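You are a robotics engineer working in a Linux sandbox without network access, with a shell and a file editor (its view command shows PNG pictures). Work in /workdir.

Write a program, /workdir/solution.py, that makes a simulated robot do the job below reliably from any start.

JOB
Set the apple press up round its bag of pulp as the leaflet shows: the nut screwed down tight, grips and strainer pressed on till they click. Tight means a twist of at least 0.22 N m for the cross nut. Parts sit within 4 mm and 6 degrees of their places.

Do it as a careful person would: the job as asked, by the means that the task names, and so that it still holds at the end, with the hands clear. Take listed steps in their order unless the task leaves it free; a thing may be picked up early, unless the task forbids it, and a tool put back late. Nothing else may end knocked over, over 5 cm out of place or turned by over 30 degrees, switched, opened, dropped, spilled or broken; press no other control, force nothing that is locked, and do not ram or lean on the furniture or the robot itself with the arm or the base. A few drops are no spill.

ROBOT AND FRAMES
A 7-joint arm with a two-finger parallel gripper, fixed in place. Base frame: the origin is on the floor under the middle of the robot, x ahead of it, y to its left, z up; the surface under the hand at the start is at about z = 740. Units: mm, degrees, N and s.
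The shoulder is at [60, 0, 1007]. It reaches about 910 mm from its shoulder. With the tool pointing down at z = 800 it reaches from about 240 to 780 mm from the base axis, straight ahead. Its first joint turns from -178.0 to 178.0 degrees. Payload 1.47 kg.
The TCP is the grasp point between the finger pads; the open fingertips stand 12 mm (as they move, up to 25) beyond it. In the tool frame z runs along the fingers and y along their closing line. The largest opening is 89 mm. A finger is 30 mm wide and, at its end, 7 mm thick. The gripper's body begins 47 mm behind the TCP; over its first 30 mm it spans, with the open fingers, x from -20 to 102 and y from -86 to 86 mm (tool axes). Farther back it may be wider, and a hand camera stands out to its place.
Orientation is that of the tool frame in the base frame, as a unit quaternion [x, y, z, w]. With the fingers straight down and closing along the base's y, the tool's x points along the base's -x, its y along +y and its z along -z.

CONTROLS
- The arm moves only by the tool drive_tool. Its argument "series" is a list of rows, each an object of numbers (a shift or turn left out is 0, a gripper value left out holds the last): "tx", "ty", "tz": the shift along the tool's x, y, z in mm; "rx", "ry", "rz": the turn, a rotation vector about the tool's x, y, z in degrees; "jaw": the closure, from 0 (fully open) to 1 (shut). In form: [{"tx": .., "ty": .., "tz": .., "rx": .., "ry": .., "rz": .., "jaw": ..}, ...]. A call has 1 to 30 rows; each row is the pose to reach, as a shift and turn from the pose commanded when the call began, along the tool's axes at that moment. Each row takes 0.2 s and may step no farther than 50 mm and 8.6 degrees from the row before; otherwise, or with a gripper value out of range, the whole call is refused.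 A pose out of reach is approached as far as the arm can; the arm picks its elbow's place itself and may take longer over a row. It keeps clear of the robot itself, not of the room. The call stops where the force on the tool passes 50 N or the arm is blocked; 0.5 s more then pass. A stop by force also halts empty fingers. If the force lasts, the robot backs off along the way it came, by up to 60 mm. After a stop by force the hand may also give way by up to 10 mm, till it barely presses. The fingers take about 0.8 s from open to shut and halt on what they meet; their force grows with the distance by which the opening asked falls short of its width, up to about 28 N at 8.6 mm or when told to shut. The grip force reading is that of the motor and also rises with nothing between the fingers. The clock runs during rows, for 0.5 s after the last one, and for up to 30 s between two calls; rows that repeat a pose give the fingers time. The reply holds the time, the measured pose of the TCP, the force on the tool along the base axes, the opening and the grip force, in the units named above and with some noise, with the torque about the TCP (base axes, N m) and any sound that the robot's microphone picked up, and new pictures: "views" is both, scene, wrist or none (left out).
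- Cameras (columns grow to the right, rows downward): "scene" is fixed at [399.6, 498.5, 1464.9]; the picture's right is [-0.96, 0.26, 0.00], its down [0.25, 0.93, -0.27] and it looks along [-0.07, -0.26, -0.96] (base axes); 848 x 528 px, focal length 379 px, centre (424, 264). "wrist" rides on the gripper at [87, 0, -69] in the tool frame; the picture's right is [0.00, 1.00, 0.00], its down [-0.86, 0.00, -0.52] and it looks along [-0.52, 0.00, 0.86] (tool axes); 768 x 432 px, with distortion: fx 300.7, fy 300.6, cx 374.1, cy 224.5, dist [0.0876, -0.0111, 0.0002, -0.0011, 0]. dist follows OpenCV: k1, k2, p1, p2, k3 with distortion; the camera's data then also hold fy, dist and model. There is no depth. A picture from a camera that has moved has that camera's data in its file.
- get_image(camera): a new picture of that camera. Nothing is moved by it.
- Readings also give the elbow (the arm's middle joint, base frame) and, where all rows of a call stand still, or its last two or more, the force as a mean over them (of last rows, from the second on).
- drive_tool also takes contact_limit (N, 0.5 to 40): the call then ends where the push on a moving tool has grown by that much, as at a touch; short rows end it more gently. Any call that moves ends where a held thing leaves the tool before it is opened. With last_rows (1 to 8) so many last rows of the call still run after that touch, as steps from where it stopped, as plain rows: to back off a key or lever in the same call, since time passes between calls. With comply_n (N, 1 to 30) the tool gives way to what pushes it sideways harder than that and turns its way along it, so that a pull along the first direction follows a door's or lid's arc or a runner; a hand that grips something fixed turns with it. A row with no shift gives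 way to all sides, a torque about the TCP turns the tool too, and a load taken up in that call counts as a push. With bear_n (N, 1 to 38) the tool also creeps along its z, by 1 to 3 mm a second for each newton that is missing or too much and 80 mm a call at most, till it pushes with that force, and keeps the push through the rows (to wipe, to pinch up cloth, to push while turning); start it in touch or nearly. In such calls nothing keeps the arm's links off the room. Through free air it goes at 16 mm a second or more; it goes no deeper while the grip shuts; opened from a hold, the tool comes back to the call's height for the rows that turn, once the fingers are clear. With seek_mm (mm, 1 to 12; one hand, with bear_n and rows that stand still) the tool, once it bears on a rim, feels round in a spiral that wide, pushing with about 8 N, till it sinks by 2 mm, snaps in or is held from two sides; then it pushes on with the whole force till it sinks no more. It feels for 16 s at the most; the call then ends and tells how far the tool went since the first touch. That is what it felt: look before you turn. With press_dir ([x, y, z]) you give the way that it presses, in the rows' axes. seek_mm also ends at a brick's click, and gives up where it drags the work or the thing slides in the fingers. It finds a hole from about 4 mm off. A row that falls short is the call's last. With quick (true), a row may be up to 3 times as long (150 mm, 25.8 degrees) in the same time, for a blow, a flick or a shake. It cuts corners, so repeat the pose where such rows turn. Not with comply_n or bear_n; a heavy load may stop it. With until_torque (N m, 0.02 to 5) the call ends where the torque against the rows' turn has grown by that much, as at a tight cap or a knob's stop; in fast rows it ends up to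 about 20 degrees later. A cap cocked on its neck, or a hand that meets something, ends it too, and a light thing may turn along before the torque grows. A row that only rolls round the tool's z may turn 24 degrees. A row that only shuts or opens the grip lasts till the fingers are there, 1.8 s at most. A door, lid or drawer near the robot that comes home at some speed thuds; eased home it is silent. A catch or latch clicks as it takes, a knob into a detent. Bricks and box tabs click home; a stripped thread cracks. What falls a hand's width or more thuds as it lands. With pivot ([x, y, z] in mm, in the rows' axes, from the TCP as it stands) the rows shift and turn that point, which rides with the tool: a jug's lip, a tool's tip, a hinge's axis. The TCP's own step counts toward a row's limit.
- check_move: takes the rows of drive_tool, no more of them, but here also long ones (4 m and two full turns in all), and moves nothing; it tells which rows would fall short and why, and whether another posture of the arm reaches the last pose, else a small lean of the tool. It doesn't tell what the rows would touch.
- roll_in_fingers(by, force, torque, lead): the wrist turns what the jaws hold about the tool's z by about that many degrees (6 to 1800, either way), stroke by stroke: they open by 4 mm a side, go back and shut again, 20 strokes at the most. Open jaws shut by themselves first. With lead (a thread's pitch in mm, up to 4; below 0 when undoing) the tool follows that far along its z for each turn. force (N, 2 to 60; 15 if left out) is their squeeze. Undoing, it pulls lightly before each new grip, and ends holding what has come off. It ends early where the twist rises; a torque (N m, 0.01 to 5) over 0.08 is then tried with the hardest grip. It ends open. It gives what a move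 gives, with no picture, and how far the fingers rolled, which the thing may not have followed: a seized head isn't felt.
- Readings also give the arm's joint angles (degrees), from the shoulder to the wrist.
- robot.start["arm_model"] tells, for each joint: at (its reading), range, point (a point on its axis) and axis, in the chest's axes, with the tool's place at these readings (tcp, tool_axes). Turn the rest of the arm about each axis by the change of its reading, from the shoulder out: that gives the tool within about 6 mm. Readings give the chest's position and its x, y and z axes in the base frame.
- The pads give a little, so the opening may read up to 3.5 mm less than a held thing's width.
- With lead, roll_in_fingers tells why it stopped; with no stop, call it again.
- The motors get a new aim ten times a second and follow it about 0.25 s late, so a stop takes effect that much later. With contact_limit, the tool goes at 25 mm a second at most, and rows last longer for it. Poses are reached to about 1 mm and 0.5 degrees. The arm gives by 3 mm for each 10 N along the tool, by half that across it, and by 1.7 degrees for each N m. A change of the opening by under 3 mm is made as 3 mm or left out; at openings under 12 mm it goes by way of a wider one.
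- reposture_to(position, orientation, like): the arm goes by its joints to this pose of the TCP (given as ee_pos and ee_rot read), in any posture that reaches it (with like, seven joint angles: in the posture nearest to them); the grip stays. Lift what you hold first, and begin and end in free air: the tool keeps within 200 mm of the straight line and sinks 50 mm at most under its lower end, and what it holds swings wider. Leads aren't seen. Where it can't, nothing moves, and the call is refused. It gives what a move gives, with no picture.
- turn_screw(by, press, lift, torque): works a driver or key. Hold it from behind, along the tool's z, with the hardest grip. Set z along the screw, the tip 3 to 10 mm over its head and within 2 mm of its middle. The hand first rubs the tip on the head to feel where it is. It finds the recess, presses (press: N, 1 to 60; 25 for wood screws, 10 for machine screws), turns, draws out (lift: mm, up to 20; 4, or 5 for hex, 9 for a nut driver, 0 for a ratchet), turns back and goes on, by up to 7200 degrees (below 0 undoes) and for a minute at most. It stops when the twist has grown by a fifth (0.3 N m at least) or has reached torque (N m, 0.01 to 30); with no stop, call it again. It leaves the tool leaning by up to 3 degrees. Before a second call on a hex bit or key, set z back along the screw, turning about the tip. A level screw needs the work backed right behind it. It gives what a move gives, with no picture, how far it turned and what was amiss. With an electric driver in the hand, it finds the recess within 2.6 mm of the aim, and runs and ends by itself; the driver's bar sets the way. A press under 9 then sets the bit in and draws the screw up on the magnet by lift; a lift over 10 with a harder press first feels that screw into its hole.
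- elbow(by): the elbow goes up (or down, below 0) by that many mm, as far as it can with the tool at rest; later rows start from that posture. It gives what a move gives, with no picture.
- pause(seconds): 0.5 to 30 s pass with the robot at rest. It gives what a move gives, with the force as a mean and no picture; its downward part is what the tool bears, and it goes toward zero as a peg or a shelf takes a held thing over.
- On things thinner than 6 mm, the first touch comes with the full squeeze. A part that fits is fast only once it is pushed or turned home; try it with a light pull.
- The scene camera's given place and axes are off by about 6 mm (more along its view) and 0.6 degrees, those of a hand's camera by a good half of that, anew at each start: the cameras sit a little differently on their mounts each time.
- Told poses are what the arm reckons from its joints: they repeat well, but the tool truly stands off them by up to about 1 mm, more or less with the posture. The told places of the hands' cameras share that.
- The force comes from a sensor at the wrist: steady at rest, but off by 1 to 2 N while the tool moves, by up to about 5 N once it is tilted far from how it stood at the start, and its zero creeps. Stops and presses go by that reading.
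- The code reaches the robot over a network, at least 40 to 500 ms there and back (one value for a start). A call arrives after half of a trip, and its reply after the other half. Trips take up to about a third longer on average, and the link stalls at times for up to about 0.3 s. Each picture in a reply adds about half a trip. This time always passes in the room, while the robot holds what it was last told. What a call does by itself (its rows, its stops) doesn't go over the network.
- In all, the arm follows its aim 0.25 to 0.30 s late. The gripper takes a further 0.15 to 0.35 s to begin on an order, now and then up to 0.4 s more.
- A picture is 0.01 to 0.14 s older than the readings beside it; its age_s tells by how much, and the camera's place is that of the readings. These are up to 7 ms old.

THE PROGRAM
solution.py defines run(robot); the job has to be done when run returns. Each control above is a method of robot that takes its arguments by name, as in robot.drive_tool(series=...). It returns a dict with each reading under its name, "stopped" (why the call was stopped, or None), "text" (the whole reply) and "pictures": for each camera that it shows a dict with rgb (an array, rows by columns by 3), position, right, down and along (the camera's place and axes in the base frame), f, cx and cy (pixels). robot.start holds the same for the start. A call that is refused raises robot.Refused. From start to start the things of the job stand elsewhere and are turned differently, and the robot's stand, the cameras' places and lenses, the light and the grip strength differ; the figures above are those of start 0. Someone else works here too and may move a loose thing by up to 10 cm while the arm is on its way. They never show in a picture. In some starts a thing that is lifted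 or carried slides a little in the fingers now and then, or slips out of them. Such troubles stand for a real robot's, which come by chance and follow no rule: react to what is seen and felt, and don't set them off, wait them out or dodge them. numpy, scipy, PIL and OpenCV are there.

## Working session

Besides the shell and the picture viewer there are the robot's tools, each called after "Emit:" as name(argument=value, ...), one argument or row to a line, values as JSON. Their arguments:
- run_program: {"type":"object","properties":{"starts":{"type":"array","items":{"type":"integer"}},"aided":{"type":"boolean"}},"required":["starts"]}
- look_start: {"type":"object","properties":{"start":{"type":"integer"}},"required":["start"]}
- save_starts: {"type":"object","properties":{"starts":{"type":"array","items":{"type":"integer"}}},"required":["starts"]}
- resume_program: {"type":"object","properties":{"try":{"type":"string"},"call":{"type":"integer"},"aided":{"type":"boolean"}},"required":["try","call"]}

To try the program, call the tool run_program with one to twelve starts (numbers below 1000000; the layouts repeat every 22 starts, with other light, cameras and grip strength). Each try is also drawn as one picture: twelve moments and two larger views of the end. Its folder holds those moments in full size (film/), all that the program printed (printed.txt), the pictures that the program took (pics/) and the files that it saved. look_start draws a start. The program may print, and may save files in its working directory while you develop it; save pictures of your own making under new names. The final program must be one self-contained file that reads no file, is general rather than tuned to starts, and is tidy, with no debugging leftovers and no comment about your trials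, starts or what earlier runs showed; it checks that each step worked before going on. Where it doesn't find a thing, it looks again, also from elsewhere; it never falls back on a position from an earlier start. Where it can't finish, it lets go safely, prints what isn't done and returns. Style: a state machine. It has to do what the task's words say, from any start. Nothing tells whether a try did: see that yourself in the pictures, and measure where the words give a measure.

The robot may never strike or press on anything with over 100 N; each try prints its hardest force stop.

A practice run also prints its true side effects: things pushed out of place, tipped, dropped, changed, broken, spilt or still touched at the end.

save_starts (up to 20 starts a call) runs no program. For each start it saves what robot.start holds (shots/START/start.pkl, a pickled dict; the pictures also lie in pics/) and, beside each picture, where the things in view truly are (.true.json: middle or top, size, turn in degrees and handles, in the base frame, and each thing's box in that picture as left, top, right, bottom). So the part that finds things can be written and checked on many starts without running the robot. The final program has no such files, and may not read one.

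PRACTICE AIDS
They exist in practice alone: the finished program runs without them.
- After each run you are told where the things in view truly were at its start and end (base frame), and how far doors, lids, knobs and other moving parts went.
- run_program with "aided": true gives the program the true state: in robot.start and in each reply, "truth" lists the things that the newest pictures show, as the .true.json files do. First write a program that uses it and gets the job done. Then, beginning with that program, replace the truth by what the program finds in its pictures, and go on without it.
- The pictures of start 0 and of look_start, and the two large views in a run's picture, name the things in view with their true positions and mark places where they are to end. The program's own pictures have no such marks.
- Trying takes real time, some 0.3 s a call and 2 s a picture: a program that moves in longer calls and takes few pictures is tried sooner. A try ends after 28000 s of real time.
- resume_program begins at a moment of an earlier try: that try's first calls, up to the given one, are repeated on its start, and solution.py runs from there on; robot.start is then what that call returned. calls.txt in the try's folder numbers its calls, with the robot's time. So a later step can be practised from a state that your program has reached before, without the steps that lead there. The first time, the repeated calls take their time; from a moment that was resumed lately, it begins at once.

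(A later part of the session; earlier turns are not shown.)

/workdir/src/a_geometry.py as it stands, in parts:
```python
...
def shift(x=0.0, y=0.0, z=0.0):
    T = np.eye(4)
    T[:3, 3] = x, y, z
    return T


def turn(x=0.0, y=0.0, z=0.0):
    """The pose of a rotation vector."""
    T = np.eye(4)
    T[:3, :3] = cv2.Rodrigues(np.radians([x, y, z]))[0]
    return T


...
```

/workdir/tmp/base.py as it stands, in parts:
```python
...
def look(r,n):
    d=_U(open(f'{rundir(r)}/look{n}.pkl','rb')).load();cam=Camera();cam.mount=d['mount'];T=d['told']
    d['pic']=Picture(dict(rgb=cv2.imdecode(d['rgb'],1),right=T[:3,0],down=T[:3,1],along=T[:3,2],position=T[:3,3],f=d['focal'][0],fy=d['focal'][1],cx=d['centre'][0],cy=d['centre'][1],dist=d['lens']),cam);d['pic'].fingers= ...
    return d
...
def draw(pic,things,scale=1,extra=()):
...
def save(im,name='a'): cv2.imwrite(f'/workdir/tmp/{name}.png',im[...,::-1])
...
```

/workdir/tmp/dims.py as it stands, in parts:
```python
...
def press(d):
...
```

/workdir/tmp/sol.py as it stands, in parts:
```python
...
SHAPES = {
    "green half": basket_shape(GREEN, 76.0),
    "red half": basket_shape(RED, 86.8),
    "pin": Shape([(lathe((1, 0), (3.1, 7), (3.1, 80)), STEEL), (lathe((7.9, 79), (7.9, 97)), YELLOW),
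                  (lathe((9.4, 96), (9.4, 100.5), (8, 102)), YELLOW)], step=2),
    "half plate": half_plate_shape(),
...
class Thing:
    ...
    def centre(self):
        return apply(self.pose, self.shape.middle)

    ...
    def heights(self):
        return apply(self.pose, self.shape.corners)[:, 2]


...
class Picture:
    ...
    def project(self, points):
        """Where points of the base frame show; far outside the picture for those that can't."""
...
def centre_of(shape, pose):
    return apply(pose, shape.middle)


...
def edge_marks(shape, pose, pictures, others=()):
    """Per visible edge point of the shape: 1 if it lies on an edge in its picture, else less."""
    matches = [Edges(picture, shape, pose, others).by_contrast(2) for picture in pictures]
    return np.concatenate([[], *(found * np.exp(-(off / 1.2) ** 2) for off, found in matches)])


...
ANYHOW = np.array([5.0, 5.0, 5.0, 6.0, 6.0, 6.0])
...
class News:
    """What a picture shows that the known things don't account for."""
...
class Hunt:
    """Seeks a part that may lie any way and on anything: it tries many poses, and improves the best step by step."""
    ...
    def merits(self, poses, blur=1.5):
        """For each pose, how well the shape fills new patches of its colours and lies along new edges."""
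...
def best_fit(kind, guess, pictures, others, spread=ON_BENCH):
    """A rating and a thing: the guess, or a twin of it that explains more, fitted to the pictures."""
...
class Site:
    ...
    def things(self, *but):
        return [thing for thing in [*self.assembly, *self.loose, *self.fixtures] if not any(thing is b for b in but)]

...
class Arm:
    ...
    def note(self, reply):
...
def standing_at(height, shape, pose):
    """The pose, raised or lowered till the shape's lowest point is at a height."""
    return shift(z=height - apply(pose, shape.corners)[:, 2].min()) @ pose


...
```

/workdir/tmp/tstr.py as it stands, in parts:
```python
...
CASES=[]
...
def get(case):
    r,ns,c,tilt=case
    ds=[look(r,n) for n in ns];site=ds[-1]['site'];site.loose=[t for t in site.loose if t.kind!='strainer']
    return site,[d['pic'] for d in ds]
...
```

```bash
cd /workdir; n=$(grep -n "plan strainer" runs/038_start129/log.txt | head -1 | cut -d: -f1); sed -n "$((n-1))p" runs/038_start129/log.txt; ./lg 038_start129 690 1250 420 | grep -v "^carry" | head -70
```

```text
plan #701 t1503 w2365 ODD [ -6.9 -30.5 -31.  160.8 -32.8  53.1 -57. ]

line_up #692: | look 693 | hold 0.80 0.03 [-0.41 0.53 0.55 -0.06 0.61 -0.32] | press [0.20 -0.47 -0.69 -0.01 -0.05 0.02] | frame [0.00 0.00 0.00 0.00 0.00 0.00] [0.00 0.00 0.00 0.00 0.00 0.00]
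lower #697: | lowered 0 0.86 True [0.00 0.00]
inspect #700: | look 701 | press [-0.11 0.40 0.34 -0.07 0.03 0.04] | placed 0.84 [0.2 -1.1 0.1 -0.3 -0.0 -0.3]
plan #701: | plan strainer fit it 1.82 [656.8 27.5 791.3] [-0.0 -0.0 27.0] [-0.00 -1.00]
approach #701: | look 705 | seen 0.61 [0.20 -0.90 -0.02]
grasp #705: | grasp 27.30 27.60 [0.11 -0.28 -0.06 -0.00 -0.00 -0.25] [-0.40 0.20 0.60]
lift #711: | lifted 27.30 [-0.80 0.10 -0.40] [-0.02 -0.15 0.00] | look 714 | hold 0.66 0 [-0.91 -0.06 0.51 0.20 -0.46 -0.01]
search #719: | look 723 | look 727 | look 731 | look 735 | hunt strainer [532.0 -61.3 758.8] [579.   6. 752.] [0.71 0.71 0.  ] [ 45.19   0.4  167.88   1.36  -0.15   0.02] [580.   6. 751.] [0.62 0.78 0.09] [ 41.57   0.41 164.76   1.48  -2.36   0.  ] | look 740 | look 743 | look 746 | look 749 | look 752 | hint [ 173. -842.  757.] [ 10.16   0.31 106.5    0.79  -0.64   0.  ] [ 170. -848.  751.] [10.08  0.28 95.72  1.3  
plan #765: | TROUBLE no grasp fits
search #767: | look 770 | look 774 | look 778 | look 782 | hunt strainer [279.8 -207.2 758.8] [ 311. -243.  825.] [-0.02  1.   -0.06] [  6.92   0.31 118.51   0.34  71.56   0.02] [ 311. -243.  825.] [-0.02  1.   -0.06] [  5.83   0.3  116.95   0.34  71.59   0.  ] | look 787 | look 790 | look 793 | look 796 | look 799 | hint [577.   5. 761.] [ 64.29   0.49 224.73   1.     1.28   0.  ] [580.   4. 756.] [ 41.31   0.44 168
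plan #814: | plan strainer fit it 5.91 [578.5 0.4 755.1] [-1.4 -1.4 31.5] [-0.50 -0.87]
approach #814: | look 819 | seen 0.43 [-0.32 0.77 0.00]
grasp #819: | grasp 28.00 27.60 [0.54 0.22 0.58 -0.10 -0.24 -0.09] [-0.20 0.20 0.40]
lift #824: | lifted 28.00 [-0.10 0.00 -0.40] [-0.05 -0.07 -0.02] | look 827 | hold 0.23 0.06 [2.2 -0.0 1.2 -0.0 -19.5 0.0] | TROUBLE it isn't seen in the fingers
put_back #829: | low way 18
search #836: | look 840 | look 844 | look 848 | look 852 | hunt strainer [578.2 1.2 758.8] [579.   1. 755.] [0.78 0.61 0.15] [ 52.67   0.43 171.2    1.49   1.63   0.  ] [579.   1. 755.] [0.77 0.62 0.18] [ 51.48   0.42 170.31   1.5    1.45   0.  ] | searched []
plan #852: | plan strainer fit it 4.60 [578.6 0.8 755.4] [-6.5 -3.7 39.9] [0.87 -0.50]
approach #852: | look 857 | seen 0.48 [0.16 -0.40 0.00]
grasp #857: | grasp 26.90 27.60 [-0.39 -0.55 0.55 -0.06 0.03 0.11] [-0.10 0.40 0.00]
lift #862: | lifted 26.90 [-0.30 0.20 -0.80] [-0.10 -0.13 -0.01] | look 865 | hold 0.28 0 [0.14 0.17 0.28 -0.10 0.37 -0.24]
line_up #877: | look 878 | hold 0.36 0.06 [-2.1 0.2 -1.5 -0.1 19.0 -0.2] | press [0.40 0.23 0.61 -0.14 0.06 -0.32] | frame [0.00 0.00 0.00 0.00 0.00 0.00] [0.00 0.00 0.00 0.00 0.00 0.00] | look 881 | hold 0.51 0.05 [1.0 -0.0 -5.8 0.0 18.6 0.1] | press [0.52 0.01 -0.20 -0.10 0.06 -0.21] | frame [0.00 0.00 0.00 0.00 0.00 0.00] [0.00 0.00 0.00 0.00 0.00 0.00] | TROUBLE it has slid too far in the fingers
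line_up #894: | look 895 | hold 0.56 0.03 [1.0 -0.0 -5.8 0.0 18.6 0.1]
lower #896: | lowered 0 -2.50 True [0.00 0.00]
search #899: | look 903 | look 907 | look 911 | look 915 | hunt strainer [500.2 -93.9 758.8] [498. -97. 755.] [0.82 0.55 0.15] [ 55.31   0.43 175.42   1.48   1.28   0.  ] [498. -97. 755.] [0.78 0.61 0.15] [ 55.29   0.43 177.08   1.52   1.22   0.  ] | searched []
inspect #918: | look 919 | press [0.28 0.25 0.10 -0.08 0.03 -0.03] | placed 0.74 [0.9 -1.7 0.3 0.5 0.0 -2.7]
plan #919: | plan strainer fit it 5.83 [498.0 -97.4 755.0] [-1.7 -1.0 31.5] [-0.50 -0.87]
approach #919: | look 925 | seen 0.41 [0.3 1.1 -0.0]
search #925: | look 929 | look 933 | look 937 | look 941 | hunt strainer [498.0 -97.4 758.8] [498. -97. 755.] [0.82 0.55 0.14] [ 54.14   0.43 174.54   1.46   1.32   0.  ] [498. -97. 755.] [0.76 0.62 0.18] [ 53.3    0.42 173.34   1.51   1.02   0.  ] | searched []
plan #941: | plan strainer fit it 5.85 [497.8 -97.5 755.0] [-1.7 -1.0 31.5] [-0.50 -0.87]
approach #941: | look 946 | seen 0.41 [1.1 1.1 0.0]
search #946: | look 950 | look 954 | look 958 | look 962 | hunt strainer [497.8 -97.5 758.8] [498. -98. 755.] [0.65 0.64 0.41] [ 58.85   0.45 167.76   1.52   0.5    0.  ] [498. -98. 756.] [0.82 0.55 0.16] [ 52.85   0.43 173.21   1.46   2.07   0.  ] | searched []
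plan #962: | plan strainer fit it 4.36 [497.8 -97.7 755.3] [-8.0 -8.0 34.0] [0.64 -0.77]
approach #962: | look 967 | seen 0.48 [0.4 2.0 -0.0]
grasp #967: | grasp 26.20 27.60 [0.46 -0.13 -0.71 0.08 0.29 -0.17] [-0.50 0.00 -0.20]
lift #972: | lifted 26.20 [-0.50 0.10 -0.80] [-0.09 -0.12 0.03] | look 975 | hold 0.43 0.05 [1.8 -0.1 4.0 0.2 -0.5 0.3]
line_up #984: | look 985 | hold 0.58 0.05 [-6.4 -0.3 13.1 0.3 -0.8 0.5] | press [0.20 -0.13 -0.19 0.09 0.08 -0.01] | frame [0.00 0.00 0.00 0.00 0.00 0.00] [0.00 0.00 0.00 0.00 0.00 0.00] | look 989 | hold 0.61 0.03 [-6.4 -0.5 13.2 0.5 -0.9 0.6] | press [0.26 -0.13 0.15 0.11 0.11 -0.10] | frame [0.00 0.00 0.00 0.00 0.00 0.00] [0.00 0.00 0.00 0.00 0.00 0.00]
lower #992: | lowered 0 -5.22 False [0.00 0.00]
inspect #995: | look 996 | press [-0.30 -0.13 0.40 0.15 -0.02 0.17] | placed 0.38 [0.8 0.9 -4.2 -0.3 0.5 0.0] | TROUBLE it isn't seen in its place
search #998: | look 1002 | look 1005 | look 1008 | look 1011 | hunt strainer [315.4 -245.1 1035.0] [ 282. -214.  757.] [-0.65  0.4   0.64] [ 28.92   0.42 115.4    1.2    0.28   0.  ] [ 282. -214.  758.] [-0.64  0.4   0.65] [ 28.43   0.42 115.98   1.18   0.52   0.  ] | searched []
plan #1011: | plan strainer drag it 0 [281.7 -213.8 757.3] [-11.4 7.6 36.5] [0.36 -0.55]
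approach #1011: | look 1015 | seen 0.28 [-5.8 1.1 0.0]
search #1015: | look 1019 | look 1023 | look 1027 | look 1031 | hunt strainer [281.7 -213.8 758.8] [ 319. -233.  823.] [ 0.59 -0.81 -0.03] [ 44.05   0.53 208.84   0.5   70.01   0.02] [ 319. -233.  823.] [ 0.59 -0.81 -0.03] [ 40.99   0.53 208.92   0.5   70.02   0.  ] | searched []
plan #1031: | plan strainer shift it on the bench 6.88 [318.9 -233.4 823.1] [1.8 -3.1 39.2] [0.64 0.77]
approach #1031: | look 1037 | press [0.25 -0.38 -0.44 0.07 0.04 -0.01] | seen 0.53 [-1.2 0.1 -0.8]
grasp #1037: | grasp 28.70 27.60 [0.2 2.5 -0.3 -1.2 -0.3 0.4] [-4.0 5.0 3.3]
lift #1042: | TROUBLE it is stuck
search #1046: | look 1050 | look 1053 | look 1056 | look 1059 | hunt strainer [317.8 -233.3 1035.0] [ 318. -231.  823.] [ 0.58 -0.81 -0.01] [ 35.75   0.55 235.87   0.27  69.93   0.02] [ 318. -231.  823.] [ 0.58 -0.81 -0.01] [ 32.54   0.54 235.21   0.27  69.91   0.  ] | searched []
plan #1059: | plan strainer shift it on the bench 5.59 [318.3 -230.8 822.7] [-2.8 2.8 23.0] [1.00 -0.00]
approach #1059: | REFUSED reposture_to it found no way there; nothing moved | look 1066 | press [0.50 0.03 0.54 0.01 0.09 -0.38] | seen 0.58 [-0.8 -1.3 -1.4]
grasp #1066: | grasp 31.80 27.60 [0.6 2.1 0.1 -0.2 -0.1 1.4] [-4.5 1.9 2.7] | TROUBLE the fingers didn't close on it
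search #1075: | look 1079 | look 1082 | look 1085 | look 1088 | hunt strainer [317.5 -232.1 1035.0] [ 318. -232.  820.] [-0.36  0.92  0.14] [ 46.77   0.58 214.28   0.41  66.68   0.02] [ 318. -233.  820.] [-0.36  0.92  0.14] [ 44.42   0.58 212.96   0.43  66.65   0.  ] | searched []
plan #1088: | plan strainer shift it on the bench 3.37 [318.0 -232.3 820.3] [2.0 -3.5 35.0] [-1.00 0.00]
approach #1088: | REFUSED reposture_to it found no way there; nothing moved | look 1096 | press [0.05 0.42 0.66 -0.03 0.12 -0.01] | seen 0.48 [-0.24 -0.52 0.79]
grasp #1096: | grasp 29.70 27.60 [0.5 -1.4 -0.5 0.5 0.1 -0.3] [-2.8 2.8 1.8]
lift #1102: | TROUBLE it is stuck
search #1106: | look 1110 | look 1113 | look 1116 | look 1119 | hunt strainer [317.7 -232.8 1035.0] [ 319. -233.  817.] [-0.28  0.9   0.34] [ 32.52   0.53 204.58   0.37  62.24   0.  ] [ 319. -232.  820.] [-0.36  0.92  0.15] [ 32.29   0.52 195.09   0.41  66.49   0.  ] | searched []
plan #1119: | plan strainer shift it on the bench 4.70 [319.0 -232.6 816.9] [2.0 -3.5 43.0] [1.00 -0.00]
approach #1119: | look 1123 | press [0.36 0.15 0.25 0.05 0.15 -0.19] | seen 0.46 [-0.2 1.0 -0.2]
grasp #1123: | grasp 30.10 27.60 [-0.5 1.3 -0.8 -0.5 -0.0 -0.1] [-2.7 3.1 1.5] | TROUBLE the fingers didn't close on it
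search #1131: | look 1135 | look 1138 | look 1141 | look 1144 | hunt strainer [318.8 -231.6 1035.0] [ 317. -232.  825.] [-0.13  0.88  0.45] [ 40.8    0.53 212.42   0.43  70.46   0.02] [ 317. -232.  825.] [-0.13  0.88  0.45] [ 38.32   0.53 213.32   0.43  70.46   0.  ] | searched []
plan #1144: | plan strainer fit it 5.75 [317.2 -232.2 825.4] [0.0 -11.3 34.0] [0.64 -0.77]
approach #1144: | look 1148 | press [-0.09 -0.17 0.51 -0.04 0.12 0.10] | seen 0.64 [0.0 1.0 -0.4]
grasp #1148: | grasp 26.90 27.60 [0.12 0.15 0.03 -0.12 -0.07 -0.07] [0.00 0.40 -0.40]
lift #1153: | lifted 26.90 [-0.10 0.20 -0.80] [-0.08 -0.02 0.01] | look 1156 | hold 0.70 0.05 [2.6 0.1 4.5 -0.1 0.1 -0.3]
line_up #1165: | look 1166 | hold 0.71 0.05 [0.2 0.1 7.5 -0.2 -0.1 -0.4] | press [0.59 0.15 -0.09 -0.08 0.07 -0.07] | frame [0.00 0.00 0.00 0.00 0.00 0.00] [0.00 0.00 0.00 0.00 0.00 0.00] | look 1168 | hold 0.72 0.03 [0.3 0.1 7.5 -0.2 -0.1 -0.4] | press [0.58 0.15 -0.13 -0.07 0.06 -0.10] | frame [0.00 0.00 0.00 0.00 0.00 0.00] [0.00 0.00 0.00 0.00 0.00 0.00]
lower #1169: | lowered 0 5.67 True [0.00 0.00] | pushed 5.57 [-1.5 0.6 5.7] | look 1173 | hold 0.65 0.05 [3.5 0.1 3.4 -0.3 0.0 -0.5] | press [0.38 0.01 0.02 -0.09 0.07 -0.07] | frame [0.00 0.00 0.00 0.00 0.00 0.00] [0.00 0.00 0.00 0.00 0.00 0.00] | look 1175 | hold 0.71 0.03 [3.6 0.1 3.3 -0.3 0.1 -0.6] | press [0.49 -0.02 -0.16 -0.04 0.06 -0.15] | frame [0.00 0.00 0.00 0.00 0.00 0.00] [0.00 0.00 0.00 0.00 0.00 0.00] 
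search #1185: | look 1189 | look 1192 | look 1195 | look 1198 | hunt strainer [322.7 -238.5 1035.0] [ 286. -211.  762.] [ 0.55 -0.52  0.65] [ 23.56   0.4  104.21   1.2    4.75   0.  ] [ 286. -210.  761.] [ 0.51 -0.56  0.66] [ 20.84   0.4  102.68   1.09   3.38   0.  ] | look 1202 | look 1205 | look 1208 | look 1211 | look 1214 | hint [ 171. -847.  753.] [ 20.09   0.34 121.96   1.24  -0.07   0.  ] [ 173. -840.  760.] [
```

```bash
cd /workdir; grep -n -B12 -A14 "TROUBLE the arm" runs/038_start133/log.txt | cut -c1-260
```

```text
364-   frame [0.00 0.00 0.00 0.00 0.00 0.00] [0.00 0.00 0.00 0.00 0.00 0.00]
365-lower #455 t1114 w1657 ODD [26.9  4.5 17.9 97.9 -1.6 68.2  0.1]
366-   lowered 0 0.68 True [0.00 0.00]
367-release #456 t1120 w1666 ODD [ 26.8   5.4  17.9 106.2  -2.   59.1   0.4]
368-inspect #458 t1124 w1672 ODD [26.8  4.5 18.  99.8 -1.7 66.3  0.1]
369-      look 459
370-   press [-0.07 -0.28 0.32 -0.11 0.05 -0.02]
371-   placed 0.78 [-0.09 -0.30 -0.57 0.10 0.05 -0.00]
372-plan #459 t1126 w1676 ODD [26.8  4.6 18.  99.8 -1.7 66.3  0.1]
373-   plan nut tip it upright 3.75 [66.1 437.6 755.7] [-58.0 -3.6 23.8] [-0.64 -0.77]
374-approach #459 t1126 w1677 ODD [26.8  4.6 18.  99.8 -1.7 66.3  0.1]
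375-      drive_tool.out of reach, approached as far as the arm can: row 9 (row 9: the arm would meet the robot's body; short by 16.0 mm and 0.0 degrees)
376:   TROUBLE the arm was stopped on its way
377-recover #463 t1137 w1684 ODD [ 59.5 -46.6  40.7 175.1 -46.9   6.6  90.6]
378-search #466 t1142 w1688 ODD [ 70.3 -48.5  30.2 174.1 -42.7  15.3  82.6]
379-      look 470
380-      look 474
381-      look 478
382-      look 482
383-   hunt nut [66.1 437.6 760.6] [ 66. 438. 757.] [ 0.   -1.    0.02] [482.28   0.7  823.     0.99   1.52   0.  ] [ 66. 438. 757.] [-0.01 -1.   -0.02] [478.46   0.69 800.4    1.04   1.23   0.  ]
384-   searched []
385-plan #482 t1176 w1789
386-   plan nut tip it upright 4.26 [65.7 438.2 757.4] [-58.0 2.6 28.9] [-0.64 -0.77]
387-approach #482 t1176 w1790
388-      drive_tool.out of reach, approached as far as the arm can: row 8 (row 8: the arm would meet the robot's body; short by 20.0 mm and 0.0 degrees)
389:   TROUBLE the arm was stopped on its way
390-recover #486 t1216 w1814
391-search #489 t1221 w1818
392-      look 493
393-      look 497
394-      look 501
395-      look 505
396-   hunt nut [65.7 438.2 760.6] [ 65. 438. 757.] [-0.    1.    0.01] [451.49   0.69 801.17   0.98   1.79   0.  ] [ 65. 438. 757.] [0.   1.   0.01] [449.87   0.69 799.26   0.98   1.75   0.  ]
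397-   searched []
398-plan #505 t1255 w1917
399-   plan nut tip it upright 3.44 [65.3 438.3 757.5] [58.0 -2.6 28.9] [-0.64 -0.77]
400-approach #505 t1255 w1917
401-      look 510
402-   seen 0.68 [-0.6 -1.0 -0.1]
403-grasp #510 t1296 w1946 ODD [ 75.2 -28.   18.3 166.2 -90.7  20.7 122.7]
```

```bash
cd /workdir/tmp; cat > t7.py <<'E'
from base import *
r=sys.argv[1];ims=[]
for n in map(int,sys.argv[2:]):
    d=look(r,n);pic=d['pic']
    t=d['held'] or d['move'].part
    pose=d['tool']@d['hold'] if d['held'] else t.pose
    c=pic.project(centre_of(t.shape,pose));h=60 if d['held'] else 40;s=300//(2*h)+1
    x0,y0=np.clip(c.astype(int)-h,0,[768-2*h,432-2*h])
    cut=lambda im:cv2.resize(im[y0*s:(y0+2*h)*s,x0*s:(x0+2*h)*s],(300,300))
    a=cut(draw(pic,[],s));cv2.putText(a,str(n),(5,20),0,.6,(255,255,0),2)
    ims.append(np.vstack([a,cut(draw(pic,[(t.shape,pose)],s))]))
rows=[np.hstack(ims[i:i+5]+[np.zeros_like(ims[0])]*(5-len(ims[i:i+5]))) for i in range(0,len(ims),5)]
save(np.vstack(rows))
E
OMP_NUM_THREADS=1 python3 t7.py 038_start129 819 827 857 865 878 895 967 975 985 989
```

```text
(no output)
```

View /workdir/tmp/a.png

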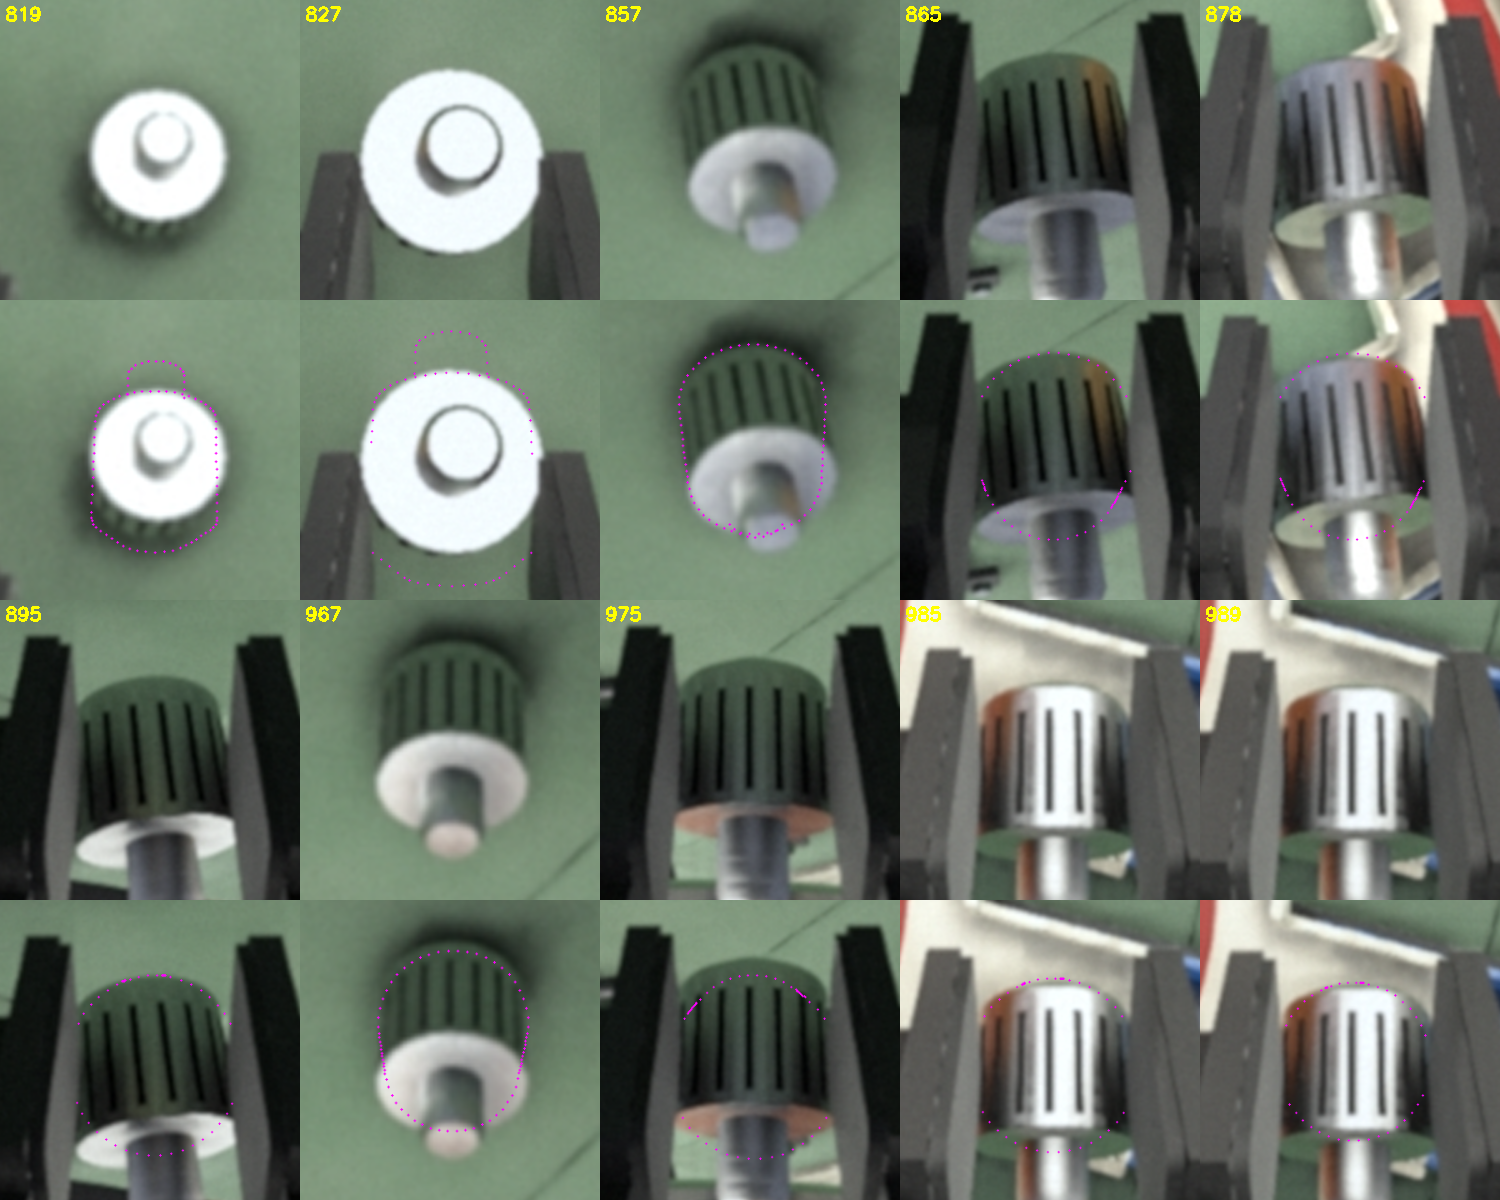

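```bash
cd /workdir/tmp; ../lg 038_start129 767 814 3000 | tr '|' '\n' | tail -12 | cut -c1-200; cat >> tstr.py <<'E'
CASES+=[('038_start129',[723,727,731,735],np.array([577.,4,761]),149),('038_start129',[840,844,848,852],np.array([577.,4,761]),149),('038_start129',[903,907,911,915],np.array([497.,-98,761]),149),('038_start129',[950,954,958,962],np.array([497.,-98,761]),149)]
E
cat > t8.py <<'E'
from tstr import *
tl=lambda t:np.degrees(np.arccos(np.clip(t.pose[2,2],-1,1)))
rows=[]
for case in CASES[-3:-1]:
    site,pics=get(case);known=site.things()
    found=site.hunt('strainer',pics,case[2])
    print(case)
    for _,t in found[:12]: print('    %s %.0f %s %s'%(t.centre.round(),tl(t),t.pose[:3,2].round(2),t.note.round(2)))
    hunt=Hunt('strainer',[News(p,site) for p in pics],site.press.pose)
    c=[]
    for yaw in range(0,360,20):
        g=standing_at(site.bench_z,SHAPES['strainer'],shift(*case[2])@turn(z=yaw)@turn(y=149)@shift(z=-20.5))
        rt,th=best_fit('strainer',g,pics,known,ANYHOW);c.append((rt,th))
    c.sort(key=lambda x:-x[0])
    for rt,th in c[:3]: print('  seeded',th.centre.round(),'%.0f'%tl(th),th.pose[:3,2].round(2),rt,edge_marks(*th,pics,known).sum(),hunt.merits(th.pose[None]),th.heights.min()-site.bench_z)
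    for t in (None,found[0][1],c[0][1]):
        ims=[]
        for pic in pics:
            p=pic.project(case[2]).astype(int);x0,y0=np.maximum(p-30,0)
            ims.append(draw(pic,[tuple(t)] if t else [],4)[y0*4:(y0+60)*4,x0*4:(x0+60)*4])
        rows.append(np.vstack(ims))
save(np.hstack(rows))
E
OMP_NUM_THREADS=1 python3 t8.py
```

```text
('038_start129', [840, 844, 848, 852], array([577.,   4., 761.]), 149)
    [579.   1. 755.] 78 [0.01 0.98 0.2 ] [ 48.48   0.42 158.94   1.51   1.44   0.  ]
    [578.   1. 755.] 80 [0.12 0.98 0.17] [ 46.11   0.41 160.97   1.49   1.66   0.  ]
    [579.   1. 755.] 80 [-0.15  0.97  0.18] [ 44.99   0.41 161.58   1.45   1.33   0.  ]
    [579.   1. 755.] 77 [0.02 0.98 0.22] [ 44.95   0.42 155.25   1.46   1.26   0.  ]
    [579.   1. 755.] 70 [-0.01  0.94  0.34] [ 43.16   0.42 143.57   1.53  -0.09   0.  ]
    [579.   1. 755.] 78 [-0.15  0.96  0.22] [ 43.01   0.41 152.02   1.51   1.13   0.  ]
    [579.   1. 754.] 73 [-0.13  0.95  0.3 ] [ 39.2    0.4  141.99   1.53  -0.15   0.  ]
    [578.   1. 756.] 81 [0.2  0.97 0.16] [ 37.85   0.39 154.87   1.38   1.88   0.  ]
    [581.   4. 753.] 73 [-0.94 -0.19  0.29] [ 37.44   0.39 156.42   1.45  -1.67   0.  ]
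    [579.   6. 753.] 90 [ 0.01 -1.   -0.  ] [ 36.17   0.37 159.92   1.32   0.12   0.02]
    [581.   6. 753.] 77 [-0.36 -0.91  0.22] [ 32.99   0.36 156.3    1.55  -1.52   0.  ]
    [582.   6. 753.] 78 [-0.41 -0.89  0.21] [ 31.75   0.35 155.43   1.47  -0.76   0.  ]
  seeded [578.   5. 760.] 159 [-0.36 -0.04 -0.93] 0.5164240728689989 234.42091128376939 [0.81] -0.38415273053612964
  seeded [577.   5. 760.] 161 [-0.31  0.09 -0.95] 0.516057952366799 234.2875010189093 [0.85] -0.6379856050400576
  seeded [578.   4. 761.] 157 [-0.38 -0.12 -0.92] 0.5050919625139245 230.26411465685788 [0.89] 0.17821418162156988
('038_start129', [903, 907, 911, 915], array([497., -98., 761.]), 149)
    [498. -97. 755.] 81 [0.16 0.98 0.15] [ 53.79   0.43 174.05   1.51   1.34   0.  ]
    [498. -97. 755.] 80 [0.13 0.98 0.17] [ 50.33   0.42 169.55   1.47   1.22   0.  ]
    [498. -98. 755.] 68 [0.3  0.88 0.38] [ 48.86   0.43 154.88   1.48  -0.21   0.  ]
    [498. -97. 755.] 68 [0.32 0.87 0.37] [ 44.74   0.42 148.13   1.49  -0.14   0.  ]
    [499. -92. 753.] 90 [-0.2  -0.98  0.  ] [ 41.66   0.38 164.52   1.41   0.03   0.02]
    [499. -91. 755.] 79 [ 0.1  -0.97  0.2 ] [ 39.49   0.39 148.78   1.54   0.85   0.  ]
    [498. -92. 752.] 74 [-0.1  -0.96  0.27] [ 39.38   0.39 164.97   1.49  -2.08   0.  ]
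    [499. -91. 753.] 75 [-0.06 -0.96  0.26] [ 38.97   0.38 155.72   1.57  -1.36   0.  ]
    [498. -97. 755.] 79 [0.38 0.9  0.2 ] [ 38.54   0.4  144.86   1.49   0.99   0.  ]
    [498. -97. 755.] 64 [0.37 0.82 0.44] [ 37.69   0.41 136.14   1.46  -0.18   0.  ]
    [502. -94. 751.] 74 [-0.96  0.07  0.27] [ 34.25   0.4  157.48   1.5   -2.98   0.  ]
    [502. -94. 751.] 74 [-0.96  0.09  0.28] [ 33.99   0.39 155.96   1.51  -2.94   0.  ]
  seeded [499. -96. 758.] 170 [-0.04 -0.16 -0.99] 0.5748720440676629 286.5334593594937 [0.94] -2.7687917290737687
  seeded [498. -96. 758.] 169 [-0.08 -0.17 -0.98] 0.5685060040415663 285.80262419557016 [0.98] -2.725112345129105
  seeded [498. -96. 758.] 168 [-0.13 -0.16 -0.98] 0.5549129993988366 281.5227329728687 [0.95] -2.68837280629441awk: fatal: cannot open file `runs/038_start129/log.txt' for reading: No such file or directory
```

View /workdir/tmp/a.png

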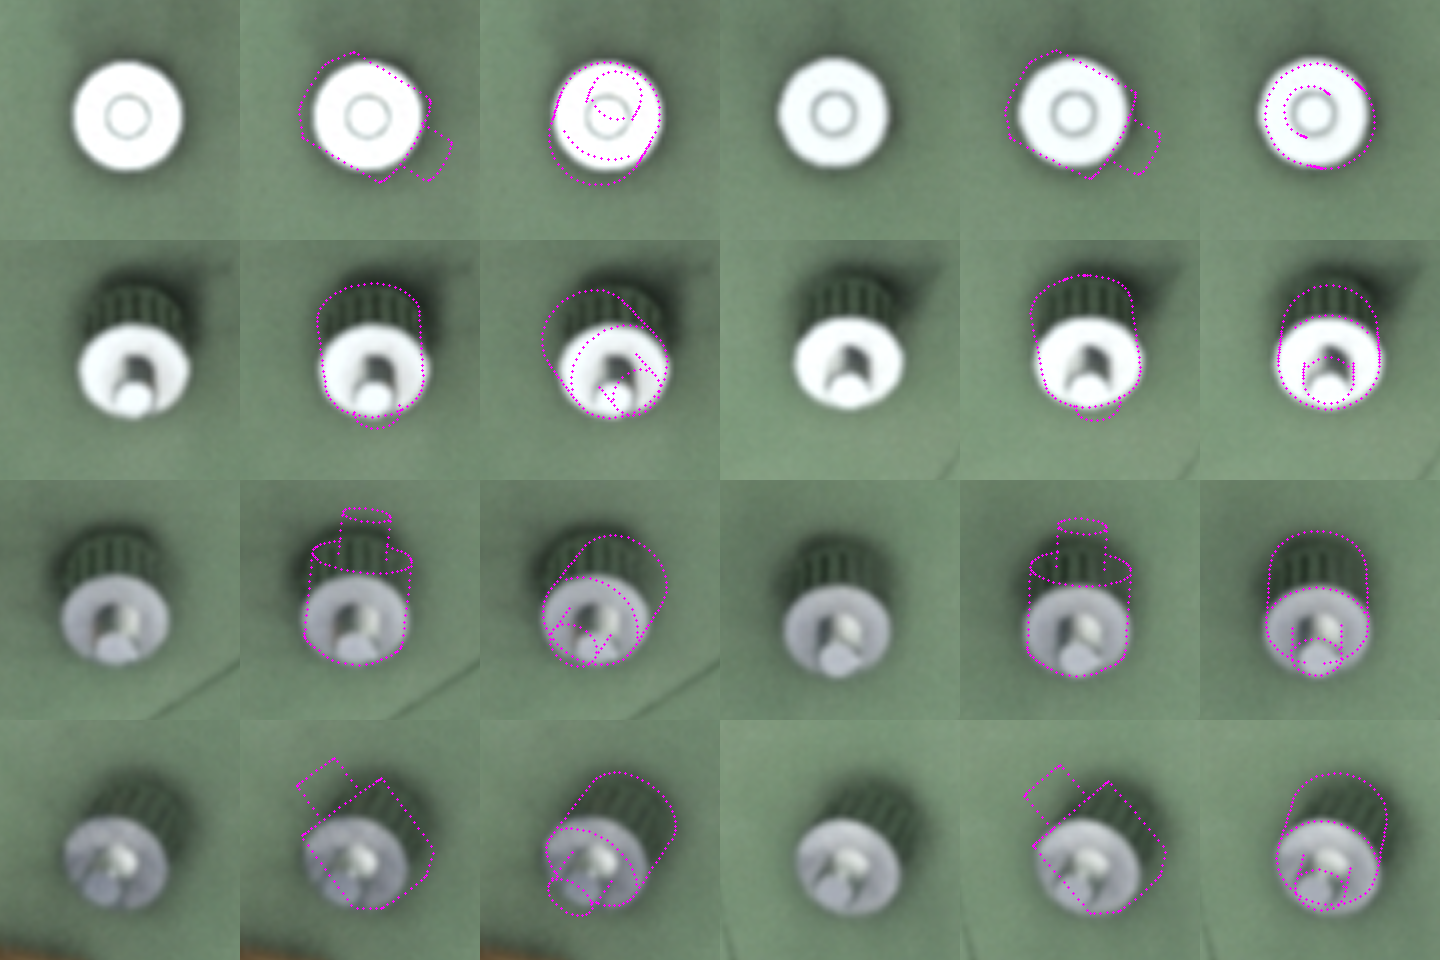

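```bash
cd /workdir && ls && ls tmp | head -80 && wc -l src/*.py && cat build.sh && cat tmp/tstr.py && cat tmp/t6.py tmp/t8.py
```

```text
__pycache__
build.sh
dev
keep
lg
pics
runs
shots
solution.py
src
start0
tmp
a.png
a1.png
a198.png
a202.png
a206.png
b.png
ba.py
base.py
c.png
c1.py
c2.py
c3.py
c4.py
c5.py
c6.py
col.py
dims.pkl
dims.py
dr.py
e.py
e1.py
e2.py
e3.py
e4.py
ed.py
f0.py
f1.py
f2.py
fing.pkl
g.py
hs.pkl
hs.py
hs2.py
hunt.py
hv.py
ik.pkl
l3.png
l35.png
lint.py
m0.jpg
m1.jpg
m2.jpg
m3.jpg
mont.py
mounts.pkl
nd.py
o0
o0.txt
o1
o1.txt
o2.txt
o5.txt
ov.py
p0.png
p1.png
p1.py
p2.png
p2.py
p3.py
p4.py
p5.py
p6.py
p7.py
p8.py
pinc.pkl
pinlooks.pkl
pins.pkl
pins.py
rect.py
rests.pkl
rt.py
site19.pkl
site3.pkl
site35.pkl
site7.pkl
site8.pkl
sm.py
sol.py
sol_old.py
st.py
   210 src/a_geometry.py
   197 src/b_parts.py
   280 src/c_pictures.py
   426 src/d_finding.py
   248 src/e_arm.py
   432 src/f_planning.py
    86 src/g_steps.py
   672 src/h_job.py
  2551 total
#!/bin/sh
# no arguments: the clean program; with extras: a development build with logs
cd /workdir
if [ $# -eq 0 ]; then cat src/[a-z]_*.py | grep -v -e 'self\.log(' -e '# dev$' > solution.py
else cat src/[a-z]_*.py "$@" > solution.py; fi
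python3 -m py_compile solution.py && wc -l solution.py
from base import *
import re,glob
CASES=[]
for r in sorted(glob.glob('/workdir/runs/035_*')):
    looks=[];lines=open(r+'/log.txt').read().split('\n');last=None
    for l in lines:
        if l.startswith('      look'): looks.append(int(l.split()[1]))
        if l.startswith('   hunt strainer'): last=looks[-4:]
        if 'ADOPT strainer' in l and 'TRUE' in l:
            c=np.array(eval(l.split('TRUE ')[1].split(' tilt')[0]));tilt=float(l.split('TRUE')[1].split('tilt')[1].split()[0])
            if sum(x[0]==r[-12:] for x in CASES)<2: CASES.append((r[-12:],last,c,tilt))
def get(case):
    r,ns,c,tilt=case
    ds=[look(r,n) for n in ns];site=ds[-1]['site'];site.loose=[t for t in site.loose if t.kind!='strainer']
    return site,[d['pic'] for d in ds]
if __name__=='__main__':
    rows=[];seen=set()
    for case in CASES:
        print(case)
        if case[0] in seen: continue
        seen.add(case[0]);site,pics=get(case);ims=[]
        for pic in pics:
            c=pic.project(case[2]).astype(int);x0,y0=np.maximum(c-28,0)
            im=draw(pic,[],4)[y0*4:(y0+56)*4,x0*4:(x0+56)*4];ims.append(np.pad(im,((0,224-im.shape[0]),(0,224-im.shape[1]),(0,0))))
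        rows.append(np.vstack(ims))
    save(np.hstack(rows))
CASES+=[('038_start129',[723,727,731,735],np.array([577.,4,761]),149),('038_start129',[840,844,848,852],np.array([577.,4,761]),149),('038_start129',[903,907,911,915],np.array([497.,-98,761]),149),('038_start129',[950,954,958,962],np.array([497.,-98,761]),149)]
from tstr import *
for case in CASES[int(sys.argv[1])::2]:
    site,pics=get(case);known=site.things()
    found=site.hunt('strainer',pics,case[2])
    tl=lambda t:np.degrees(np.arccos(np.clip(t.pose[2,2],-1,1)))
    bad=[t for _,t in found if abs(tl(t)-case[3])>20][:1]
    print(case[0],case[2:],*['\n    %s %.0f %s'%(t.centre.round(),tl(t),t.note.round(2)) for t in [found[0][1]]+bad])
from tstr import *
tl=lambda t:np.degrees(np.arccos(np.clip(t.pose[2,2],-1,1)))
rows=[]
for case in CASES[-3:-1]:
    site,pics=get(case);known=site.things()
    found=site.hunt('strainer',pics,case[2])
    print(case)
    for _,t in found[:12]: print('    %s %.0f %s %s'%(t.centre.round(),tl(t),t.pose[:3,2].round(2),t.note.round(2)))
    hunt=Hunt('strainer',[News(p,site) for p in pics],site.press.pose)
    c=[]
    for yaw in range(0,360,20):
        g=standing_at(site.bench_z,SHAPES['strainer'],shift(*case[2])@turn(z=yaw)@turn(y=149)@shift(z=-20.5))
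        rt,th=best_fit('strainer',g,pics,known,ANYHOW);c.append((rt,th))
    c.sort(key=lambda x:-x[0])
    for rt,th in c[:3]: print('  seeded',th.centre.round(),'%.0f'%tl(th),th.pose[:3,2].round(2),rt,edge_marks(*th,pics,known).sum(),hunt.merits(th.pose[None]),th.heights.min()-site.bench_z)
    for t in (None,found[0][1],c[0][1]):
        ims=[]
        for pic in pics:
            p=pic.project(case[2]).astype(int);x0,y0=np.maximum(p-30,0)
            ims.append(draw(pic,[tuple(t)] if t else [],4)[y0*4:(y0+60)*4,x0*4:(x0+60)*4])
        rows.append(np.vstack(ims))
save(np.hstack(rows))
```

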